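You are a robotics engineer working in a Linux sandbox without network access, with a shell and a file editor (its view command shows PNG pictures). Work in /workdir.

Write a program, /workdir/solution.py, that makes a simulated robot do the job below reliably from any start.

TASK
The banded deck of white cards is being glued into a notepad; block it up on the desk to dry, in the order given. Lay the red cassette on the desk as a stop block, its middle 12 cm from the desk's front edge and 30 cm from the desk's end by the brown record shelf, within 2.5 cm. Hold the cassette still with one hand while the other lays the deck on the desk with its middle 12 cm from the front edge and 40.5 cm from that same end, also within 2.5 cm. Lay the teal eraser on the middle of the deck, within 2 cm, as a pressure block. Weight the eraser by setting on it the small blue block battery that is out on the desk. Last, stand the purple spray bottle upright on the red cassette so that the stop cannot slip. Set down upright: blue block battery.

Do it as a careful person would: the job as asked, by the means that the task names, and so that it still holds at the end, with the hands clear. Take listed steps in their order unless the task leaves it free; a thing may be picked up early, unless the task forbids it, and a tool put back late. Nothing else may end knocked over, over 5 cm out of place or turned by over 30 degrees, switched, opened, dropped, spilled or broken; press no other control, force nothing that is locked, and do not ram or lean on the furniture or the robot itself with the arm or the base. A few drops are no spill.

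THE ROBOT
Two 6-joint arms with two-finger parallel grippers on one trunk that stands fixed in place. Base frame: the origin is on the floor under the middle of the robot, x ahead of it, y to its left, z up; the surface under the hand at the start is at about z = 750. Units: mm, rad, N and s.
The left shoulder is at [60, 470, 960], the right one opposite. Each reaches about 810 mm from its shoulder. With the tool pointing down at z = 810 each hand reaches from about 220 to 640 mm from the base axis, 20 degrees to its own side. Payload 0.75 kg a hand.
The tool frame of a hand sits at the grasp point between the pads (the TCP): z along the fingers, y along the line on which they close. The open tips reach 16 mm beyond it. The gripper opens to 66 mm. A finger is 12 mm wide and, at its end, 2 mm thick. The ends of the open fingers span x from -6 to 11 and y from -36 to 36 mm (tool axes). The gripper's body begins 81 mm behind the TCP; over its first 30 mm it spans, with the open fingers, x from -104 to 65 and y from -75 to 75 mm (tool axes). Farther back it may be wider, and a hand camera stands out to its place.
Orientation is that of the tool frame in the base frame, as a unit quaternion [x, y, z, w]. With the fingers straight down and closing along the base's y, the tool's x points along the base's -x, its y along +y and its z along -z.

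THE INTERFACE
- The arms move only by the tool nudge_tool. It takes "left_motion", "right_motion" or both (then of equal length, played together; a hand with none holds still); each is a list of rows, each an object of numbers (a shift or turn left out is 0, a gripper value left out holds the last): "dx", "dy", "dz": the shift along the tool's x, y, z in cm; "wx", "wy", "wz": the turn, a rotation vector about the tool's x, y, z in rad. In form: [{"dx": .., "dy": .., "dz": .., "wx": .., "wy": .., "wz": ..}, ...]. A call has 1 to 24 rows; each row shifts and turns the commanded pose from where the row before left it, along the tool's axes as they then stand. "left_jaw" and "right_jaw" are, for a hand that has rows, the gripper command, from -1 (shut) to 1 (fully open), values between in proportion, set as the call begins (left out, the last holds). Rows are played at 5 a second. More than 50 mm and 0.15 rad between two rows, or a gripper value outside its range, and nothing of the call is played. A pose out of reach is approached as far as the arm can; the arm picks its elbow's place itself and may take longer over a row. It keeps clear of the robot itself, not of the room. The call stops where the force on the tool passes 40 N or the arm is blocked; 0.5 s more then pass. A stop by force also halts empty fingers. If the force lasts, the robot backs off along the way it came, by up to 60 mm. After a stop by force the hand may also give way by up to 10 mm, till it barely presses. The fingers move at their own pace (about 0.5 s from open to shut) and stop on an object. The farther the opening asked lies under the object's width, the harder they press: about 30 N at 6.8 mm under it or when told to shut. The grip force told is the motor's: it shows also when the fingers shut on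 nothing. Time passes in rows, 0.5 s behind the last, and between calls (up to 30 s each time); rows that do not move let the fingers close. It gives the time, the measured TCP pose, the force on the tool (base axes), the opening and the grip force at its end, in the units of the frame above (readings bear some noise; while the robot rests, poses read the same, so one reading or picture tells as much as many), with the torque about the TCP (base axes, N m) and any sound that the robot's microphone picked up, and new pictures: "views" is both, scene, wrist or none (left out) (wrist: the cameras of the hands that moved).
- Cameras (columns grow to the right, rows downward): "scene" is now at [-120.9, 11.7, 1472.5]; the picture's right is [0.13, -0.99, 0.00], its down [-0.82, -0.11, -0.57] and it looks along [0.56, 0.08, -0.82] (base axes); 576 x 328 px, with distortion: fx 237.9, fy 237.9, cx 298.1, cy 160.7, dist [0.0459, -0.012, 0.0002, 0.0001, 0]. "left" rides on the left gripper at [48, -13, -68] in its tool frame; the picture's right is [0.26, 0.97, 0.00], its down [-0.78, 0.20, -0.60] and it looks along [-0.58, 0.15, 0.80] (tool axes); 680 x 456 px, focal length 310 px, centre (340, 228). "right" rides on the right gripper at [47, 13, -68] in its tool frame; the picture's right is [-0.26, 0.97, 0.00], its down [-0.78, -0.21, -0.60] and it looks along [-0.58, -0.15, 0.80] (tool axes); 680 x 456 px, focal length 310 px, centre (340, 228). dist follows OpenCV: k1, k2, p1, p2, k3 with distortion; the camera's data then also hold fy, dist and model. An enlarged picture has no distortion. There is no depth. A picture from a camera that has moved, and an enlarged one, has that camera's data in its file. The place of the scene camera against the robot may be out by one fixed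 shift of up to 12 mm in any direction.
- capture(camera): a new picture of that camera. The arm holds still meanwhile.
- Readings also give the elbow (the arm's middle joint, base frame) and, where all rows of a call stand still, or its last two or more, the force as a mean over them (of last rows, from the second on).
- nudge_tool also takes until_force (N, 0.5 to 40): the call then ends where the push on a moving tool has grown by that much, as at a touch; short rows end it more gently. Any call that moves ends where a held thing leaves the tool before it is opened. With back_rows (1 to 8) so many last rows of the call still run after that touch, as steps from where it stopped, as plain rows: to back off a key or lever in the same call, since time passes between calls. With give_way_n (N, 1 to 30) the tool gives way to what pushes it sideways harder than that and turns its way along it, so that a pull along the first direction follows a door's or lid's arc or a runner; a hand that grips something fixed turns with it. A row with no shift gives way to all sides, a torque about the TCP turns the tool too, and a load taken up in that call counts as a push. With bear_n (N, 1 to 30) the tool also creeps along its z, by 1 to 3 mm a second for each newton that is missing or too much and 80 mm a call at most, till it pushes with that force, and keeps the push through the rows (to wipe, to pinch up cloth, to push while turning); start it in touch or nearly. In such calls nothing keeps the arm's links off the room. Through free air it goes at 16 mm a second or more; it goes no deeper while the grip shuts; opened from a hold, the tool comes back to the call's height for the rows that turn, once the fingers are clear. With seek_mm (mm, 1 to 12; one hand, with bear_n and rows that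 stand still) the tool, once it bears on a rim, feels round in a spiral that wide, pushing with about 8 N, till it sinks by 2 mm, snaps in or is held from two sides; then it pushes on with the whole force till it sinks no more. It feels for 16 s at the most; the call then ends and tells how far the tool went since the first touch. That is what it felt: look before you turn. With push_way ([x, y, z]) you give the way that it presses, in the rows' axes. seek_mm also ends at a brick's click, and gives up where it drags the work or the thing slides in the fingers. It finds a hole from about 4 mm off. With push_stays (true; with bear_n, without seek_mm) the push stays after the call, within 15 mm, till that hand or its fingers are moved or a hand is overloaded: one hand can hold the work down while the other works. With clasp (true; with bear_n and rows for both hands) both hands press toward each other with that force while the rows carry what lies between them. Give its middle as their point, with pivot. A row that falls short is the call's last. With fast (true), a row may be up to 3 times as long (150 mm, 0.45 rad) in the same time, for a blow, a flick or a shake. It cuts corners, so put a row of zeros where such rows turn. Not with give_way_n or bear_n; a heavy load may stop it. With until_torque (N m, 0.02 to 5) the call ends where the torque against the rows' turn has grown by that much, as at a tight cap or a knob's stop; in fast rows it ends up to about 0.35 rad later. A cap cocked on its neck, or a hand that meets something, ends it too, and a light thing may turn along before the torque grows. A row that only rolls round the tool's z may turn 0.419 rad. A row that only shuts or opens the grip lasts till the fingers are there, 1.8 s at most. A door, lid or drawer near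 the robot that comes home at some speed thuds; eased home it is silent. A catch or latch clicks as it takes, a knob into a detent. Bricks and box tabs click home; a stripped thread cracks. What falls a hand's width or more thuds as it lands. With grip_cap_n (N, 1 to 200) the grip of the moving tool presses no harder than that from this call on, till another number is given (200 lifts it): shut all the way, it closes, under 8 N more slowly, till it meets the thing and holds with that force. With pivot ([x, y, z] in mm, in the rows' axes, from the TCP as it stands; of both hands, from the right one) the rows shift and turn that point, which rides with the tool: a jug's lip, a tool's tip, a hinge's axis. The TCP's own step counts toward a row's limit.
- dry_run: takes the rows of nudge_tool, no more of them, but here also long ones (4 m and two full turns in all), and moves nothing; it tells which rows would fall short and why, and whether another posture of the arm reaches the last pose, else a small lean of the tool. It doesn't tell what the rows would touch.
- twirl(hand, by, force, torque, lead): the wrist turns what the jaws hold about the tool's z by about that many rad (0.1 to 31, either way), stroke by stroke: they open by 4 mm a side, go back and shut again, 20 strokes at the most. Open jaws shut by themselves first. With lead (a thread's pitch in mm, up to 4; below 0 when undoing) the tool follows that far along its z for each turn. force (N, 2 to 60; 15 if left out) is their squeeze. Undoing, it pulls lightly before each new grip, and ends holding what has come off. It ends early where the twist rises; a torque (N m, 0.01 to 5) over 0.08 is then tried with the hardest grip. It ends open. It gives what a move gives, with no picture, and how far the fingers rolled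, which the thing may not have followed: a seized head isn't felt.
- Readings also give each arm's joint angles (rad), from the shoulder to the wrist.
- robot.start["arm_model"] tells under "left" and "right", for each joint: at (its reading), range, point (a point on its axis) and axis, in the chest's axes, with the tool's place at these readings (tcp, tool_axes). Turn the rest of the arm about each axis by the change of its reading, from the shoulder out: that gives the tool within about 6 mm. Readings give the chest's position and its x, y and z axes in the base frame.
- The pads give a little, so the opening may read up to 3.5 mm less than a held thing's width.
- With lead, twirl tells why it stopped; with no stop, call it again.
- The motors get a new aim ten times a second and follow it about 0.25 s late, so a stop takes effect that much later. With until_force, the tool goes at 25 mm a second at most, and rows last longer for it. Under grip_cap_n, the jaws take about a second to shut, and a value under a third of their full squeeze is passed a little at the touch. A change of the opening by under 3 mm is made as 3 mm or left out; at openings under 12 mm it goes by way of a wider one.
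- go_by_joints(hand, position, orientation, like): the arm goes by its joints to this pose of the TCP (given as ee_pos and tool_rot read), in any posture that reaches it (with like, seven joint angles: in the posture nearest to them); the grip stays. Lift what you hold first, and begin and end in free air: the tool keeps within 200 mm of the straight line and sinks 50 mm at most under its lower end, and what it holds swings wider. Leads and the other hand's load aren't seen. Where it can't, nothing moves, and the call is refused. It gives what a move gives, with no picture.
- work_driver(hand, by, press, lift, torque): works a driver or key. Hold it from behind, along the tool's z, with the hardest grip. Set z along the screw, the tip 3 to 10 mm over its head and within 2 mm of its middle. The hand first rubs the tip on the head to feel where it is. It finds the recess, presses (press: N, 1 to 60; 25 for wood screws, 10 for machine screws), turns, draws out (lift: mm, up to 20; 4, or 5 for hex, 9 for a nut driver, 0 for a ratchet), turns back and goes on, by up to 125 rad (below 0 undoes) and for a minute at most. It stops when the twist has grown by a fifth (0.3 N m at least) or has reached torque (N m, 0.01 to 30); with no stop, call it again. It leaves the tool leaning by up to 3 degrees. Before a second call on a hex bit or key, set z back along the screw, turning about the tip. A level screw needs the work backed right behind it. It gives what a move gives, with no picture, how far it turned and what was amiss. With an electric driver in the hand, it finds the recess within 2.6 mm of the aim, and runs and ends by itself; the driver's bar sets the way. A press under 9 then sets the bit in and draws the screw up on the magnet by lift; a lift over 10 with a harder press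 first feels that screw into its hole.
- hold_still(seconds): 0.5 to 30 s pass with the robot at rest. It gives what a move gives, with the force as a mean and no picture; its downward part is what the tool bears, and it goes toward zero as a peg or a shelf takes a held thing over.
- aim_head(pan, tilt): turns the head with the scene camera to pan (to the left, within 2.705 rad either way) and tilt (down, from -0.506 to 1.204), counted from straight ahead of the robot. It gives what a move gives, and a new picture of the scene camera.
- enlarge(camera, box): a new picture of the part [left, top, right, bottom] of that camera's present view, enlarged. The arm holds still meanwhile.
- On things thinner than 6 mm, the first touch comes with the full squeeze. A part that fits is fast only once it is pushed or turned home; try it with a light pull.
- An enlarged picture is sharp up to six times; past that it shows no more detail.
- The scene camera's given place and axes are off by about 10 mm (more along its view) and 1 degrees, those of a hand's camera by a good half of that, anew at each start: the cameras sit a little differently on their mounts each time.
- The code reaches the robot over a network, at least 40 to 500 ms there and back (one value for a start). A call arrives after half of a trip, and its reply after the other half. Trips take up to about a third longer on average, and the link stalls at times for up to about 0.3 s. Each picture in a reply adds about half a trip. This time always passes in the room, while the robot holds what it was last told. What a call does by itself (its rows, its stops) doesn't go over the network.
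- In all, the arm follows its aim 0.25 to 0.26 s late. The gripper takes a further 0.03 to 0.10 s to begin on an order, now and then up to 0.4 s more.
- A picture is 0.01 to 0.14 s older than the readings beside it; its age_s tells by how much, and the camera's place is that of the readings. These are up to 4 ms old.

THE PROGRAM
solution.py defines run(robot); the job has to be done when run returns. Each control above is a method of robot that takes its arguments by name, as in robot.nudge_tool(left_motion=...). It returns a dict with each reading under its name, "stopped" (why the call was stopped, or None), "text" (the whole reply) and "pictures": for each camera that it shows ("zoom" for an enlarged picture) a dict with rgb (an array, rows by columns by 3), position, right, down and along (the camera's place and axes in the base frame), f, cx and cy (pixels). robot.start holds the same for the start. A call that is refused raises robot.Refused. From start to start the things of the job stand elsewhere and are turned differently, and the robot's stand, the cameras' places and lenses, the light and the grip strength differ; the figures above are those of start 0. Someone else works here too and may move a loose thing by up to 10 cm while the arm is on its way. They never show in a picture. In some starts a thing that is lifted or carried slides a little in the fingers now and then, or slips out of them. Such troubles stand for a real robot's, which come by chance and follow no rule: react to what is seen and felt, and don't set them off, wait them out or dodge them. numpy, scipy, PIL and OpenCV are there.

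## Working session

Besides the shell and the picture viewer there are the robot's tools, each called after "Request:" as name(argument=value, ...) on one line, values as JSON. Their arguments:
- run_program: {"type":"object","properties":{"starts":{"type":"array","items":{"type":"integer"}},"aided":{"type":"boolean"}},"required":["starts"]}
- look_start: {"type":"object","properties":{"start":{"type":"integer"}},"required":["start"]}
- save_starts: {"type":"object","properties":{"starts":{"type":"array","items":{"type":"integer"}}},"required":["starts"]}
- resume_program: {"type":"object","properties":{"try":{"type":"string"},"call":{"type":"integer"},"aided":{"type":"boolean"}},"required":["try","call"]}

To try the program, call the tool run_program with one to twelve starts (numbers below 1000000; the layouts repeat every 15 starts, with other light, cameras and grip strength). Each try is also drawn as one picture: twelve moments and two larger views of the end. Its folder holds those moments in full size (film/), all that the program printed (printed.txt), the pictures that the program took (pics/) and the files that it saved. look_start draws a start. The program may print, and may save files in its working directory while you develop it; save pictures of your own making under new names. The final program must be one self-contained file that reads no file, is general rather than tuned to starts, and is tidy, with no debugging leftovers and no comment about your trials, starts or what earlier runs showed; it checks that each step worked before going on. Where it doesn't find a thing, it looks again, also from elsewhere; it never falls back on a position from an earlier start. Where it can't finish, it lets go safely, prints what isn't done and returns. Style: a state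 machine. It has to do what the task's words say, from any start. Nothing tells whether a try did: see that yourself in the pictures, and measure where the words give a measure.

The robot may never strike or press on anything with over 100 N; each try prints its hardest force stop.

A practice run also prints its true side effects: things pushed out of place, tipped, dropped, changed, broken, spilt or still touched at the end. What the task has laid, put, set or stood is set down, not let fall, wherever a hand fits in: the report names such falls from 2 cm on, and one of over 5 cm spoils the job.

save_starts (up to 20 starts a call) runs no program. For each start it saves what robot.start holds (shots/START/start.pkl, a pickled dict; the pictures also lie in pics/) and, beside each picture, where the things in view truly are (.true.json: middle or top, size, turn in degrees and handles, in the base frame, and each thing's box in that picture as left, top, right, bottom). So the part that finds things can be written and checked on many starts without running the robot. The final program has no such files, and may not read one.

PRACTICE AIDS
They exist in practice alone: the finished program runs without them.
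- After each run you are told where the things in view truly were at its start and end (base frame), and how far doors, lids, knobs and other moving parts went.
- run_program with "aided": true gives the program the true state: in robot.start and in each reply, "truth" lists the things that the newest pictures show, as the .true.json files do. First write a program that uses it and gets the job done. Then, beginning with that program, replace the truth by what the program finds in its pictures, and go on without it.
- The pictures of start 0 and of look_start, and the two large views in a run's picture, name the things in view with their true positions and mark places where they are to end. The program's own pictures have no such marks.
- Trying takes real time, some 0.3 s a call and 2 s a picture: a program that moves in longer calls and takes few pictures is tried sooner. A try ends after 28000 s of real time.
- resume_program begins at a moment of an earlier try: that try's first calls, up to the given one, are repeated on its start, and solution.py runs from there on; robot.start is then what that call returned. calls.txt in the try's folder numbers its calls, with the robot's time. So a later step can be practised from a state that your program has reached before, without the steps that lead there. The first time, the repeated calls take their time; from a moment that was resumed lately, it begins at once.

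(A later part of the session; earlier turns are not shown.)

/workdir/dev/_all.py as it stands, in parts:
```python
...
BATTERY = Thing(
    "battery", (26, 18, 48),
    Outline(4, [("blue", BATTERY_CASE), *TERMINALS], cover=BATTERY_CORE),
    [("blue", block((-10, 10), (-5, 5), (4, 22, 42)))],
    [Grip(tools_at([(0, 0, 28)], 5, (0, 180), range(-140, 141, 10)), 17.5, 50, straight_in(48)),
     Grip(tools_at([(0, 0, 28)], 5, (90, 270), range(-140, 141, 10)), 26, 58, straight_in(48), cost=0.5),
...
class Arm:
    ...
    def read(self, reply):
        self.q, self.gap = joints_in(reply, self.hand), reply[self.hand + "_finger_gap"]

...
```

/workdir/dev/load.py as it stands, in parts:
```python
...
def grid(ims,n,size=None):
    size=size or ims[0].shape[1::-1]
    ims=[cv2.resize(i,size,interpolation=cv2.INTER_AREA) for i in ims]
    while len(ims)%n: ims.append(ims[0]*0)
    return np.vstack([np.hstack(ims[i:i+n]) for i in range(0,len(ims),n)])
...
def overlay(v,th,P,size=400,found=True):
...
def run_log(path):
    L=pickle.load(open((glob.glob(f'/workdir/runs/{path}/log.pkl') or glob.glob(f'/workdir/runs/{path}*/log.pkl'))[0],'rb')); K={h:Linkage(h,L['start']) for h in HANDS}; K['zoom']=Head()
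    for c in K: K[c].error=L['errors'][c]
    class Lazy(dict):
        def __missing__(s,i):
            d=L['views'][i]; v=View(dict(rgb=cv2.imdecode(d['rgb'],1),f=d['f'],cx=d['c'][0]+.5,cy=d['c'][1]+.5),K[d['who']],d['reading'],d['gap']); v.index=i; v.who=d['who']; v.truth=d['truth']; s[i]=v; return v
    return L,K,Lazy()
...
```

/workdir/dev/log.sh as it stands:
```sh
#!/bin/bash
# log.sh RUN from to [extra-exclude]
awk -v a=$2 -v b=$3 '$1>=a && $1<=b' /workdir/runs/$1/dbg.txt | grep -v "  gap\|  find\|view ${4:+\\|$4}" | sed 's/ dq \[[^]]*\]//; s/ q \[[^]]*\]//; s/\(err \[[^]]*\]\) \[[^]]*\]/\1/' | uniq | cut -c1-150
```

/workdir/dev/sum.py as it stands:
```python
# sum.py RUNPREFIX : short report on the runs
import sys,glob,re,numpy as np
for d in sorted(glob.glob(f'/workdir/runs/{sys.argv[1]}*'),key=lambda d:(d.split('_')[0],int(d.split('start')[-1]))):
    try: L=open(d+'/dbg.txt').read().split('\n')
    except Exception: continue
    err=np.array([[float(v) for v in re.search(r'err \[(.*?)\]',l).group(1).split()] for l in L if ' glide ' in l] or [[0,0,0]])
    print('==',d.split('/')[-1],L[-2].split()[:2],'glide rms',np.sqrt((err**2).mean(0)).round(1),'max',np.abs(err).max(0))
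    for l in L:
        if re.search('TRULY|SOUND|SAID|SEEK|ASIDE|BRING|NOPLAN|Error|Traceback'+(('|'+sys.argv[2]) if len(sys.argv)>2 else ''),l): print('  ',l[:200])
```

Request:
run_program(starts=[30,31,37,38,40,42], aided=true)

```text
start 30: the program ran to its end; ended at 516 s after 248 calls; force stops 0; side effects: none; picture: runs/014_start30/film.png
truly, at the start (base frame, mm): cassette middle [261.0, 133.0, 755.0], turned -90.0 degrees; desk front top [345.0, -700.0, 750.0], turned -90.0 degrees; banded card deck middle [268.0, -119.0, 755.0], turned -90.0 degrees; eraser middle [336.0, -198.0, 756.0], turned -90.0 degrees; block battery middle [476.0, -23.0, 774.0], turned 59.0 degrees; desk cleaner bottle middle [369.0, 183.0, 862.0], turned 48.0 degrees; desk cleaner bottle trigger middle [349.0, 160.0, 930.0], turned to -0.0 degrees (shut 0.0, open 20.0); card reader middle [585.0, -100.0, 763.0], turned -90.0 degrees; memory card middle [556.0, -9.0, 751.0], turned -80.0 degrees; usb dock middle [600.0, -220.0, 764.0], turned -90.0 degrees; memory card middle [566.0, 38.0, 751.0], turned -105.0 degrees; usb stick middle [555.0, -334.0, 754.0], turned -20.0 degrees; reader cord middle [633.0, -167.0, 754.0]; usb stick middle [597.0, -320.0, 754.0], turned -12.0 degrees; crumpled paper ball middle [551.0, 291.0, 770.0], turned -90.0 degrees
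truly, at the end (base frame, mm): cassette middle [317.0, 49.0, 755.0], turned -89.0 degrees; desk front top [345.0, -700.0, 750.0], turned -90.0 degrees; banded card deck middle [319.0, -56.0, 755.0], turned -89.0 degrees; eraser middle [319.0, -52.0, 767.0], turned -89.0 degrees; block battery middle [320.0, -51.0, 797.0], turned 90.0 degrees; desk cleaner bottle middle [315.0, 39.0, 872.0], turned 91.0 degrees; pitch wheel middle [555.0, -565.0, 790.0], turned to -0.0 degrees (shut -40.0, open 40.0); volume slider middle [555.0, -627.0, 813.0], slid to 22.0 (shut 0.0, open 44.0); modulation wheel middle [555.0, -595.0, 790.0], turned to -0.0 degrees (shut 0.0, open 80.0)
truly, parts that move: desk cleaner bottle trigger turns from 0 (shut) to 20 (open) degrees: -0 at the start, -0 to -0 on the way, -0 at the end; pitch wheel turns from -40 (shut) to 40 (open) degrees: -0 at the start, -0 to -0 on the way, -0 at the end; volume slider slides from 0 (shut) to 44 (open) mm: 22 at the start, 22 to 22 on the way, 22 at the end; modulation wheel turns from 0 (shut) to 80 (open) degrees: -0 at the start, -0 to -0 on the way, -0 at the end; tape rewind key slides from 0 (shut) to 2 (open) mm: -0 at the start, -0 to -0 on the way, -0 at the end; tape play key slides from 0 (shut) to 2 (open) mm: -0 at the start, -0 to -0 on the way, -0 at the end; tape forward key slides from 0 (shut) to 2 (open) mm: -0 at the start, -0 to -0 on the way, -0 at the end; tape stop key slides from 0 (shut) to 2 (open) mm: -0 at the start, -0 to -0 on the way, -0 at the end
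CARRY: out of reach for the right hand
done
t 516.2 calls 248 views 86 cpu 36

start 31: the program ran to its end; ended at 878 s after 393 calls; force stops 0; side effects: block battery tipped; picture: runs/014_start31/film.png
truly, at the start (base frame, mm): cassette middle [404.0, 250.0, 755.0], turned -90.0 degrees; desk front top [445.0, -650.0, 750.0], turned -90.0 degrees; banded card deck middle [423.0, -129.0, 755.0], turned -90.0 degrees; eraser middle [540.0, -113.0, 756.0], turned -90.0 degrees; block battery middle [555.0, 55.0, 774.0], turned -166.0 degrees; desk cleaner bottle middle [568.0, 208.0, 862.0], turned 117.0 degrees; desk cleaner bottle trigger middle [582.0, 181.0, 930.0], turned to -0.0 degrees (shut 0.0, open 20.0); card reader middle [685.0, -50.0, 763.0], turned -90.0 degrees; memory card middle [656.0, 41.0, 751.0], turned -80.0 degrees
truly, at the end (base frame, mm): cassette middle [422.0, 97.0, 755.0], turned -89.0 degrees; desk front top [445.0, -650.0, 750.0], turned -90.0 degrees; banded card deck middle [404.0, -8.0, 755.0], turned -90.0 degrees; eraser middle [407.0, -5.0, 767.0], turned -90.0 degrees; block battery middle [406.0, -6.0, 797.0], turned -90.0 degrees; desk cleaner bottle middle [425.0, 87.0, 872.0], turned 91.0 degrees
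truly, parts that move: desk cleaner bottle trigger turns from 0 (shut) to 20 (open) degrees: -0 at the start, -0 to -0 on the way, -0 at the end; tape rewind key slides from 0 (shut) to 2 (open) mm: -0 at the start, -0 to -0 on the way, -0 at the end; tape play key slides from 0 (shut) to 2 (open) mm: -0 at the start, -0 to -0 on the way, -0 at the end; top drawer unit drawer slides from 0 (shut) to 455 (open) mm: 0 at the start, 0 to 0 on the way, 0 at the end; pitch wheel turns from -40 (shut) to 40 (open) degrees: -0 at the start, -0 to -0 on the way, -0 at the end; modulation wheel turns from 0 (shut) to 80 (open) degrees: -0 at the start, -0 to -0 on the way, -0 at the end; octave down button slides from 0 (shut) to 2 (open) mm: -0 at the start, -0 to -0 on the way, -0 at the end; tape eject key slides from 0 (shut) to 2 (open) mm: -0 at the start, -0 to -0 on the way, -0 at the end
CARRY: hook
GRASP: missed the battery
done
t 877.3 calls 393 views 138 cpu 65

start 37: the program ran to its end; ended at 670 s after 313 calls; force stops 0; side effects: none; picture: runs/014_start37/film.png
truly, at the start (base frame, mm): cassette middle [430.0, 174.0, 755.0], turned -90.0 degrees; desk front top [445.0, -650.0, 750.0], turned -90.0 degrees; banded card deck middle [416.0, -123.0, 755.0], turned -90.0 degrees; eraser middle [526.0, -102.0, 756.0], turned -90.0 degrees; block battery middle [508.0, 101.0, 774.0], turned 66.0 degrees; desk cleaner bottle middle [565.0, 231.0, 862.0], turned -107.0 degrees; desk cleaner bottle trigger middle [573.0, 260.0, 930.0], turned to -0.0 degrees (shut 0.0, open 20.0); crumpled paper ball middle [651.0, 341.0, 770.0], turned -90.0 degrees; memory card middle [666.0, 88.0, 751.0], turned -105.0 degrees; mobile phone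 middle [720.0, 250.0, 754.0], turned -84.0 degrees; memory card middle [656.0, 41.0, 751.0], turned -80.0 degrees
truly, at the end (base frame, mm): cassette middle [422.0, 98.0, 755.0], turned -89.0 degrees; desk front top [445.0, -650.0, 750.0], turned -90.0 degrees; banded card deck middle [411.0, -6.0, 755.0], turned -90.0 degrees; eraser middle [414.0, -4.0, 767.0], turned -91.0 degrees; block battery middle [413.0, -8.0, 797.0], turned -91.0 degrees; desk cleaner bottle middle [422.0, 109.0, 872.0], turned -90.0 degrees; desk cleaner bottle trigger middle [422.0, 139.0, 940.0], turned to -0.0 degrees (shut 0.0, open 20.0)
truly, parts that move: desk cleaner bottle trigger turns from 0 (shut) to 20 (open) degrees: -0 at the start, -0 to -0 on the way, -0 at the end; tape play key slides from 0 (shut) to 2 (open) mm: -0 at the start, -0 to -0 on the way, -0 at the end; tape rewind key slides from 0 (shut) to 2 (open) mm: -0 at the start, -0 to -0 on the way, -0 at the end; tape forward key slides from 0 (shut) to 2 (open) mm: -0 at the start, -0 to -0 on the way, -0 at the end; top drawer unit drawer slides from 0 (shut) to 455 (open) mm: 0 at the start, 0 to 0 on the way, 0 at the end; pitch wheel turns from -40 (shut) to 40 (open) degrees: -0 at the start, -0 to -0 on the way, -0 at the end; tape eject key slides from 0 (shut) to 2 (open) mm: -0 at the start, -0 to -0 on the way, -0 at the end; tape stop key slides from 0 (shut) to 2 (open) mm: -0 at the start, -0 to -0 on the way, -0 at the end
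CARRY: hook
done
t 669.6 calls 313 views 108 cpu 47

start 38: the program ran to its end; ended at 665 s after 305 calls; force stops 0; side effects: none; picture: runs/014_start38/film.png
truly, at the start (base frame, mm): cassette middle [336.0, 68.0, 755.0], turned -90.0 degrees; desk front top [395.0, -750.0, 750.0], turned -90.0 degrees; banded card deck middle [335.0, -252.0, 755.0], turned -90.0 degrees; eraser middle [488.0, -238.0, 756.0], turned -90.0 degrees; block battery middle [514.0, -61.0, 774.0], turned -64.0 degrees; desk cleaner bottle middle [461.0, 168.0, 862.0], turned -1.0 degrees; desk cleaner bottle trigger middle [430.0, 168.0, 930.0], turned to -0.0 degrees (shut 0.0, open 20.0); memory card middle [616.0, -12.0, 751.0], turned -105.0 degrees; memory card middle [606.0, -59.0, 751.0], turned -80.0 degrees; card reader middle [635.0, -150.0, 763.0], turned -90.0 degrees; mobile phone middle [670.0, 150.0, 754.0], turned -84.0 degrees; usb dock middle [650.0, -270.0, 764.0], turned -90.0 degrees
truly, at the end (base frame, mm): cassette middle [370.0, -5.0, 755.0], turned -91.0 degrees; desk front top [395.0, -750.0, 750.0], turned -90.0 degrees; banded card deck middle [365.0, -109.0, 755.0], turned -91.0 degrees; eraser middle [363.0, -107.0, 767.0], turned -95.0 degrees; block battery middle [365.0, -108.0, 797.0], turned -91.0 degrees; desk cleaner bottle middle [370.0, 3.0, 872.0], turned -90.0 degrees; desk cleaner bottle trigger middle [370.0, 34.0, 940.0], turned to -0.0 degrees (shut 0.0, open 20.0)
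truly, parts that move: desk cleaner bottle trigger turns from 0 (shut) to 20 (open) degrees: -0 at the start, -0 to -0 on the way, -0 at the end; tape rewind key slides from 0 (shut) to 2 (open) mm: -0 at the start, -0 to -0 on the way, -0 at the end; top drawer unit drawer slides from 0 (shut) to 455 (open) mm: 0 at the start, 0 to 0 on the way, 0 at the end; microphone switch turns from -10 (shut) to 10 (open) degrees: -10 at the start, -10 to -10 on the way, -10 at the end; tape eject key slides from 0 (shut) to 2 (open) mm: -0 at the start, -0 to -0 on the way, -0 at the end; tape stop key slides from 0 (shut) to 2 (open) mm: -0 at the start, -0 to -0 on the way, -0 at the end; tape forward key slides from 0 (shut) to 2 (open) mm: -0 at the start, -0 to -0 on the way, -0 at the end; tape play key slides from 0 (shut) to 2 (open) mm: -0 at the start, -0 to -0 on the way, -0 at the end
CARRY: hook
done
t 665.1 calls 305 views 107 cpu 47

start 40: the program ran to its end; ended at 1523 s after 621 calls; force stops 0; side effects: none; picture: runs/014_start40/film.png
truly, at the start (base frame, mm): cassette middle [387.0, 148.0, 755.0], turned -90.0 degrees; desk front top [445.0, -700.0, 750.0], turned -90.0 degrees; banded card deck middle [387.0, -202.0, 755.0], turned -90.0 degrees; eraser middle [530.0, -150.0, 756.0], turned -90.0 degrees; block battery middle [507.0, 4.0, 774.0], turned -130.0 degrees; desk cleaner bottle middle [501.0, 189.0, 862.0], turned -42.0 degrees; desk cleaner bottle trigger middle [478.0, 209.0, 930.0], turned to -0.0 degrees (shut 0.0, open 20.0)
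truly, at the end (base frame, mm): cassette middle [420.0, 46.0, 755.0], turned -89.0 degrees; desk front top [445.0, -700.0, 750.0], turned -90.0 degrees; banded card deck middle [419.0, -57.0, 755.0], turned -90.0 degrees; eraser middle [422.0, -52.0, 767.0], turned -90.0 degrees; block battery middle [421.0, -53.0, 797.0], turned -90.0 degrees; desk cleaner bottle middle [420.0, 39.0, 872.0], turned 91.0 degrees
truly, parts that move: desk cleaner bottle trigger turns from 0 (shut) to 20 (open) degrees: -0 at the start, -0 to -0 on the way, -0 at the end; top drawer unit drawer slides from 0 (shut) to 455 (open) mm: 0 at the start, 0 to 0 on the way, 0 at the end; tape rewind key slides from 0 (shut) to 2 (open) mm: -0 at the start, -0 to -0 on the way, -0 at the end; tape forward key slides from 0 (shut) to 2 (open) mm: -0 at the start, -0 to -0 on the way, -0 at the end; tape stop key slides from 0 (shut) to 2 (open) mm: -0 at the start, -0 to -0 on the way, -0 at the end; microphone switch turns from -10 (shut) to 10 (open) degrees: -10 at the start, -10 to -10 on the way, -10 at the end
CARRY: stopped in row 4 (left hand): the held thing left the tool; the commanded pose is now the measured one
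CARRY: out of reach for the right hand
CARRY: stopped in row 9 (left hand): the held thing left the tool; the commanded pose is now the measured one
CARRY: stopped in row 6 (right hand): the held thing left the tool; the commanded pose is now the measured one
CARRY: stopped in row 1 (left hand): the held thing left the tool; the commanded pose is now the measured one
done
t 1522.3 calls 621 views 207 cpu 90

start 42: the program ran to its end; ended at 750 s after 334 calls; force stops 1, the hardest at 40 N; side effects: none; picture: runs/014_start42/film.png
truly, at the start (base frame, mm): cassette middle [325.0, 110.0, 755.0], turned -90.0 degrees; desk front top [395.0, -700.0, 750.0], turned -90.0 degrees; banded card deck middle [324.0, -136.0, 755.0], turned -90.0 degrees; eraser middle [411.0, -154.0, 756.0], turned -90.0 degrees; block battery middle [498.0, 12.0, 774.0], turned 37.0 degrees; desk cleaner bottle middle [495.0, 96.0, 862.0], turned 66.0 degrees; desk cleaner bottle trigger middle [482.0, 68.0, 930.0], turned to -0.0 degrees (shut 0.0, open 20.0); crumpled paper ball middle [601.0, 291.0, 770.0], turned -90.0 degrees; card reader middle [635.0, -100.0, 763.0], turned -90.0 degrees; usb dock middle [650.0, -220.0, 764.0], turned -90.0 degrees; usb stick middle [605.0, -334.0, 754.0], turned -20.0 degrees; memory card middle [606.0, -9.0, 751.0], turned -80.0 degrees; memory card middle [616.0, 38.0, 751.0], turned -105.0 degrees; mobile phone middle [670.0, 200.0, 754.0], turned -84.0 degrees; usb stick middle [647.0, -320.0, 754.0], turned -12.0 degrees; reader cord middle [683.0, -167.0, 754.0]
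truly, at the end (base frame, mm): cassette middle [368.0, 44.0, 755.0], turned -89.0 degrees; desk front top [395.0, -700.0, 750.0], turned -90.0 degrees; banded card deck middle [362.0, -59.0, 755.0], turned -90.0 degrees; eraser middle [363.0, -57.0, 767.0], turned -90.0 degrees; block battery middle [364.0, -60.0, 797.0], turned 90.0 degrees; desk cleaner bottle middle [366.0, 38.0, 872.0], turned 90.0 degrees
truly, parts that move: desk cleaner bottle trigger turns from 0 (shut) to 20 (open) degrees: -0 at the start, -0 to -0 on the way, -0 at the end; top drawer unit drawer slides from 0 (shut) to 455 (open) mm: 0 at the start, 0 to 0 on the way, 0 at the end; tape rewind key slides from 0 (shut) to 2 (open) mm: -0 at the start, -0 to -0 on the way, -0 at the end; tape play key slides from 0 (shut) to 2 (open) mm: -0 at the start, -0 to -0 on the way, -0 at the end; tape forward key slides from 0 (shut) to 2 (open) mm: -0 at the start, -0 to -0 on the way, -0 at the end; tape eject key slides from 0 (shut) to 2 (open) mm: -0 at the start, -0 to -0 on the way, -0 at the end
CARRY: hook
CARRY: stopped in row 3 (left hand): the force on the tool passed its limit at 40 N (the readings are from after the stop); the commanded pose is now the measured one
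done
t 750.2 calls 334 views 117 cpu 60
```

```bash
cd /workdir && python3 dev/sum.py 014_start31 "PLAN|END batt" | cut -c1-170 | tail -n +8; python3 dev/sum.py 014_start42 "PLAN" | cut -c1-170 | tail -n +8
```

```text
    367.1 #159 TRULY MOVED banded card deck [415.0, -9.0, 755.0] -90.0 -> [404.0, -8.0, 755.0] -90.0 0
    367.1 #159 TRULY MOVED eraser [416.0, -5.0, 767.0] -90.0 -> [407.0, -5.0, 767.0] -90.0 0
    375.2 #164 PLAN battery left (551.8 49.2 786.0 y-168.6 t40.0) -> (409.1 -3.9 810.0 y89.7 t40.0) grip 0 
    411.5 #180 SAID HOOK drops battery (558.4 49.6 794.1 y-162.1 t34.2)
    416.6 #183 SAID CARRY: hook
    434.4 #192 SEEK deck
    460.4 #200 SEEK battery
    519.3 #218 PUT_ASIDE battery
    519.3 #218 NOPLAN battery
    519.3 #218 BRING_IN battery
    519.3 #218 PLAN battery left (543.7 86.8 766.3 y20.1 t14.6) -> (421.1 239.3 775.9 y-2.8 t14.6) grip 3 
    580.8 #248 PUT_ASIDE battery
    580.8 #248 PLAN battery left (430.1 250.6 772.1 y-72.8 t51.0) -> (410.7 282.6 785.1 y51.0 t50.0) grip 0 
    609.0 #260 TRULY MOVED block battery [425.0, 242.0, 759.0] 176.0 -> [410.0, 241.0, 759.0] 178.0 90
    609.0 #260 SAID GRASP: missed the battery
    610.5 #261 TRULY MOVED block battery [410.0, 241.0, 759.0] 178.0 -> [398.0, 239.0, 759.0] -170.0 90
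    620.1 #266 PUT_ASIDE battery
    620.1 #266 PLAN battery left (393.8 240.3 776.0 y116.3 t51.0) -> (384.4 227.8 780.1 y-75.0 t50.0) grip 0 
    629.1 #270 PUT_ASIDE battery
    629.1 #270 PLAN battery left (405.7 242.0 776.3 y135.5 t51.0) -> (417.0 239.9 780.1 y-10.8 t50.0) grip 0 
    643.4 #275 PUT_ASIDE battery
    643.4 #275 PLAN battery left (400.1 257.8 776.0 y124.6 t51.0) -> (390.7 247.4 780.1 y-111.6 t50.0) grip 0 
    657.2 #280 PUT_ASIDE battery
    657.2 #280 PLAN battery left (405.0 238.6 776.2 y122.5 t51.0) -> (382.9 228.7 780.1 y66.3 t50.0) grip 0 
    671.6 #285 SEEK battery
    701.5 #297 PUT_ASIDE battery
    701.5 #297 PLAN battery left (403.3 223.8 766.7 y-82.4 t41.9) -> (365.1 328.0 780.1 y-79.1 t50.0) grip 1 
    757.0 #322 PLAN battery left (367.1 317.7 790.8 y13.1 t20.0) -> (409.1 -7.7 810.8 y89.7 t20.0) grip 0 
    813.8 #351 PLAN bottle left (568.0 211.0 956.2 y107.6 t20.0) -> (424.0 95.0 964.4 y90.3 t20.0) grip 0 
    877.3 #393 SAID done
    877.3 #393 END battery (408.2 -9.0 772.1 y92.9 t0.0) true(406.0 -6.0 773 y-90 t180)
    877.3 #393 SAID t 877.3 calls 393 views 138 cpu 65
    411.4 #169 SAID CARRY: hook
    428.3 #178 SEEK battery
    467.3 #191 PUT_ASIDE battery
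    467.3 #191 PLAN battery right (332.8 -143.5 767.6 y-147.9 t38.6) -> (351.7 -179.3 781.0 y-58.5 t50.0) grip 1 
    532.0 #219 PLAN battery right (358.8 -186.5 785.8 y-143.8 t0.0) -> (366.3 -60.6 808.9 y89.3 t0.0) grip 0 
    583.1 #244 SEEK battery
    600.7 #251 PLAN bottle left (499.3 104.9 957.4 y69.5 t30.0) -> (368.0 48.2 967.2 y90.8 t30.0) grip 0 
    640.7 #274 SAID CARRY: stopped in row 3 (left hand): the force on the tool passed its limit at 40 N (the readings are from after the stop); the commanded pose is now 
    651.2 #281 TRULY MOVED desk cleaner bottle [489.0, 100.0, 863.0] 68.0 -> [482.0, 104.0, 862.0] 68.0 0
    661.8 #286 SEEK bottle
    685.6 #294 PLAN bottle left (488.0 119.7 954.9 y-110.0 t30.0) -> (367.9 53.9 963.9 y-89.2 t30.0) grip 0 
    750.2 #334 SAID done
    750.2 #334 SAID t 750.2 calls 334 views 117 cpu 60
```

```bash
cd /workdir && python3 dev/sum.py 014_start40 " PLAN|STOPPED" | grep -v "NOPLAN\|SAID CARRY: stopped" | cut -c1-150
```

```text
== 014_start40 ['1522.3', '#621'] glide rms [1.3 1.3 3.4] max [ 5.4  4.7 12.4]
    180.9 #55 PLAN cassette left (382.2 142.7 765.3 y90.2 t10.0) -> (412.0 56.4 765.4 y-90.0 t10.0) grip 1 
    235.0 #70 STOPPED stopped in row 4 (left hand): the held thing left the tool; the commanded pose is now the measured one
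    251.7 #78 SEEK cassette
    276.7 #85 PLAN cassette left (345.0 89.4 767.1 y148.0 t10.0) -> (412.0 49.9 766.6 y90.0 t10.0) grip 1 
    363.1 #122 PLAN deck right (381.3 -204.4 766.4 y90.0 t0.0) -> (412.0 -60.9 766.5 y90.0 t0.0) grip 0 
    425.6 #151 PLAN eraser right (523.3 -148.4 767.2 y-94.9 t10.0) -> (412.5 -56.2 777.2 y-89.8 t10.0) grip 0 
    494.0 #182 PLAN battery right (502.1 3.3 786.9 y-134.0 t30.0) -> (409.1 -58.3 810.7 y-90.0 t30.0) grip 0 
    524.3 #196 SAID CARRY: out of reach for the right hand
    554.5 #210 SEEK battery
    576.6 #217 PLAN battery right (523.5 -46.0 786.8 y-91.7 t20.0) -> (408.6 -56.7 811.2 y-90.0 t20.0) grip 0 
    640.8 #245 PLAN bottle left (505.7 180.6 956.3 y138.9 t10.0) -> (412.8 46.7 965.7 y90.1 t10.0) grip 0 
    678.3 #262 TRULY MOVED cassette [418.0, 47.0, 755.0] -90.0 -> [421.0, 38.0, 755.0] -93.0 0
    678.3 #262 STOPPED stopped in row 9 (left hand): the held thing left the tool; the commanded pose is now the measured one
    691.1 #268 SEEK bottle
    784.2 #294 SEEK cassette
    810.8 #301 PUT_ASIDE battery
    810.8 #301 PLAN battery right (410.6 -57.8 808.0 y90.3 t0.0) -> (362.0 -172.3 786.7 y90.3 t0.0) grip 0 
    873.4 #327 PUT_ASIDE eraser
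    873.4 #327 PLAN eraser right (408.8 -54.9 779.4 y-89.8 t10.0) -> (522.0 -127.9 767.3 y-89.8 t10.0) grip 0 
    930.4 #353 PUT_ASIDE deck
    930.4 #353 PLAN deck right (413.1 -53.0 766.0 y-90.1 t0.0) -> (382.0 -285.7 766.5 y-90.1 t0.0) grip 0 
    961.5 #367 STOPPED stopped in row 6 (right hand): the held thing left the tool; the commanded pose is now the measured one
    979.9 #376 PUT_ASIDE bottle
    979.9 #376 PLAN bottle left (283.9 74.4 768.3 y-142.2 t13.5) -> (418.6 235.3 889.9 y-51.9 t90.0) grip 1 
   1043.8 #407 TRULY MOVED desk cleaner bottle [420.0, 222.0, 864.0] 40.0 -> [438.0, 199.0, 863.0] 40.0 4
   1047.4 #408 TRULY MOVED desk cleaner bottle [438.0, 199.0, 863.0] 40.0 -> [433.0, 206.0, 862.0] 40.0 0
   1053.5 #412 PLAN cassette left (416.6 34.6 767.2 y87.2 t0.0) -> (412.0 47.7 766.2 y90.0 t0.0) grip 1 
   1116.2 #441 SEEK deck
   1184.8 #464 PLAN deck right (420.1 -82.7 766.5 y87.9 t0.0) -> (412.0 -64.1 766.5 y90.0 t0.0) grip 1 
   1249.6 #494 PLAN eraser right (523.5 -127.1 767.6 y-89.8 t10.0) -> (414.9 -56.8 777.4 y-89.7 t10.0) grip 0 
   1314.5 #522 PLAN battery right (363.4 -166.0 787.6 y-92.6 t0.0) -> (417.8 -50.1 810.5 y-90.3 t0.0) grip 0 
   1364.1 #547 PLAN bottle left (441.3 215.0 957.2 y-138.6 t20.2) -> (415.3 50.5 964.8 y-89.4 t20.0) grip 0 
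   1401.0 #566 STOPPED stopped in row 1 (left hand): the held thing left the tool; the commanded pose is now the measured one
   1413.2 #572 SEEK bottle
   1437.4 #580 PLAN bottle left (438.3 214.8 954.7 y-139.9 t20.1) -> (415.3 50.5 964.8 y-89.4 t20.0) grip 0 
   1522.3 #621 SAID done
   1522.3 #621 SAID t 1522.3 calls 621 views 207 cpu 90
```

```bash
cd /workdir && awk '$1>=460 && $1<=520 || $1>=671 && $1<=702' runs/014_start31/dbg.txt | grep "search\|refit\|find" | cut -c1-150; dev/log.sh 014_start42 628 652 | cut -c1-170; rm -f view/w.png; cat > /tmp/b.py <<'E'
exec(open('/workdir/dev/load.py').read())
L,K,V=run_log('014_start31'); ims=[]
for what,n,vs,P,ok in L['fits']:
    if what=='search' and n=='battery' and len(vs)==6: ims+=[overlay(V[i],BATTERY,P,220,False) for i in vs]
cv2.imwrite('view/w.png',grid(ims,6)[...,::-1])
E
python3 /tmp/b.py
```

```text
 460.4 #200     find deck (406.1 -9.8 747.4 y-90.1 t0.0) 0.77
 460.4 #200 search deck [64, 65, 66] True (406.1 -9.8 747.4 y-90.1 t0.0) true(404.0 -8.0 750 y-90 t0) sup 0.87 shown 2.50
 492.9 #210     find battery (546.8 85.0 748.0 y114.9 t0.0) 0.32
 492.9 #210     find battery (558.1 66.7 754.9 y-157.2 t86.6) 0.74
 492.9 #210     find battery (557.7 64.9 758.0 y-144.6 t83.2) 0.75
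 492.9 #210     find battery (411.2 6.5 758.3 y-1.4 t0.0) 0.37
 492.9 #210     find battery (418.4 -0.5 764.2 y-90.6 t82.4) 0.39
 492.9 #210     find battery (418.0 9.0 775.3 y78.2 t86.9) 0.40
 492.9 #210     find battery (404.5 94.2 756.1 y132.5 t0.0) 0.30
 492.9 #210     find battery (399.3 134.7 765.3 y94.1 t75.1) 0.37
 492.9 #210 search battery [67, 68, 69] True (557.7 64.9 758.0 y-144.6 t83.2) true(548.0 93.0 750 y-159 t90) sup 0.85 shown 2.64
 519.3 #218     find battery (547.6 84.2 747.7 y-67.3 t0.0) 0.30
 519.3 #218     find battery (558.6 66.4 755.1 y-159.0 t89.5) 0.70
 519.3 #218     find battery (557.3 65.2 758.1 y-151.2 t85.1) 0.86
 519.3 #218     find battery (408.1 1.7 757.8 y-98.0 t0.0) 0.38
 519.3 #218     find battery (418.3 -0.4 761.4 y-90.2 t77.3) 0.43
 519.3 #218     find battery (418.5 9.6 777.2 y74.0 t83.4) 0.44
 519.3 #218     find battery (420.8 11.7 779.3 y-90.4 t90.0) 0.38
 519.3 #218     find battery (434.4 -56.1 777.6 y14.4 t80.1) 0.28
 519.3 #218     find battery (399.6 61.1 755.9 y12.8 t0.0) 0.27
 519.3 #218 search battery [67, 68, 69, 70, 71, 72] True (557.3 65.2 758.1 y-151.2 t85.1) true(548.0 93.0 750 y-159 t90) sup 0.88 shown 5.65
 671.6 #285 refit battery [94] False (406.9 205.4 770.0 y-158.7 t84.9) true(398.0 239.0 750 y-170 t90) sup 0.43 shown 1.00
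 671.6 #285     find battery (415.8 210.6 770.0 y-143.9 t84.9) 0.44
 684.7 #291     find battery (401.8 221.8 748.0 y1.9 t0.0) 0.27
 684.7 #291     find battery (396.4 255.4 757.7 y11.4 t88.1) 0.80
 684.7 #291     find battery (408.4 213.9 751.9 y116.9 t79.4) 0.60
 684.7 #291     find battery (412.1 -25.7 760.8 y0.9 t77.1) 0.47
 684.7 #291     find battery (406.9 64.0 773.5 y176.6 t89.6) 0.33
 684.7 #291     find battery (407.7 31.5 784.3 y3.0 t89.8) 0.27
 684.7 #291 search battery [95, 96, 97] True (396.4 255.4 757.7 y11.4 t88.1) true(398.0 239.0 750 y-170 t90) sup 0.85 shown 3.00
 701.5 #297     find battery (400.1 240.7 748.2 y70.4 t0.0) 0.31
 701.5 #297     find battery (396.5 255.7 757.6 y10.9 t88.2) 0.81
 701.5 #297     find battery (403.2 210.6 758.0 y35.6 t88.8) 0.58
 701.5 #297     find battery (404.9 -7.6 769.1 y174.0 t85.3) 0.39
 701.5 #297     find battery (408.0 55.3 777.0 y78.8 t80.6) 0.33
 701.5 #297     find battery (408.5 12.9 769.7 y92.5 t76.5) 0.34
 701.5 #297     find battery (409.8 14.5 771.3 y55.1 t89.6) 0.29
 701.5 #297 search battery [95, 96, 97, 98, 99, 100] True (396.5 255.7 757.6 y10.9 t88.2) true(398.0 239.0 750 y-170 t90) sup 0.86 shown 6.00
 631.9 #265   glide left (499.9 105.4 988.7 y66.8 t30.1) err [ 0.3  0.6 -8.9] F [-26.0, 14.7, -12.8] gap 23.7
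 633.0 #267 load bottle [-0.1 -0.   1.9  0.   0.   0. ] (498.7 108.6 773.6 y67.1 t0.8) true(497.7 106.7 771 y67 t1) gap 23.7
 634.8 #268   glide left (500.5 105.8 986.7 y67.5 t29.8) err [ 0.6 -0.  -7.4] F [-27.4, 14.9, -12.9] gap 23.7
 635.9 #270 load bottle [-0.3 -0.2 -1.5  0.   0.  -0. ] (496.7 110.2 769.2 y67.1 t1.7) true(497.7 106.7 767 y67 t2) gap 23.7
 638.0 #271   glide left (501.1 105.8 990.5 y68.0 t29.6) err [ 1.  -0.3 -0.7] F [-28.8, 15.7, -13.1] gap 23.7
 639.0 #273 load bottle [-0.3 -0.2 -0.7  0.   0.  -0.1] (498.0 110.0 780.5 y67.3 t1.6) true(498.7 106.7 777 y67 t2) gap 23.7
 640.7 #274 STOPPED stopped in row 3 (left hand): the force on the tool passed its limit at 40 N (the readings are from after the stop); the commanded
 640.7 #274 SAID CARRY: stopped in row 3 (left hand): the force on the tool passed its limit at 40 N (the readings are from after the stop); the comma
 640.7 #274 RECOVER
 640.7 #274 PUT_BACK
 643.5 #276   glide left (498.1 105.7 967.0 y70.5 t29.2) err [-1.1  1.  -1.3] F [18.2, -10.7, -0.3] gap 23.7
 645.0 #277   glide left (498.1 105.7 967.0 y70.5 t29.2) err [ 0.4  0.1 -2.8] F [23.0, -13.2, -3.7] gap 23.7
 646.4 #278   glide left (498.1 105.7 967.0 y70.5 t29.2) err [ 0.1  0.3 -2.8] F [0.2, 0.0, -13.7] gap 23.7
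 647.7 #279   glide left (498.1 105.7 962.0 y70.5 t29.2) err [-0.7 -0.3  0.5] F [7.9, -5.7, -7.4] gap 23.7
 649.6 #280   pressed left (497.8 105.6 961.5 y70.1 t29.6) F [28.5, -15.4, 3.0] gap 23.7
 651.2 #281 TRULY MOVED desk cleaner bottle [489.0, 100.0, 863.0] 68.0 -> [482.0, 104.0, 862.0] 68.0 0
```

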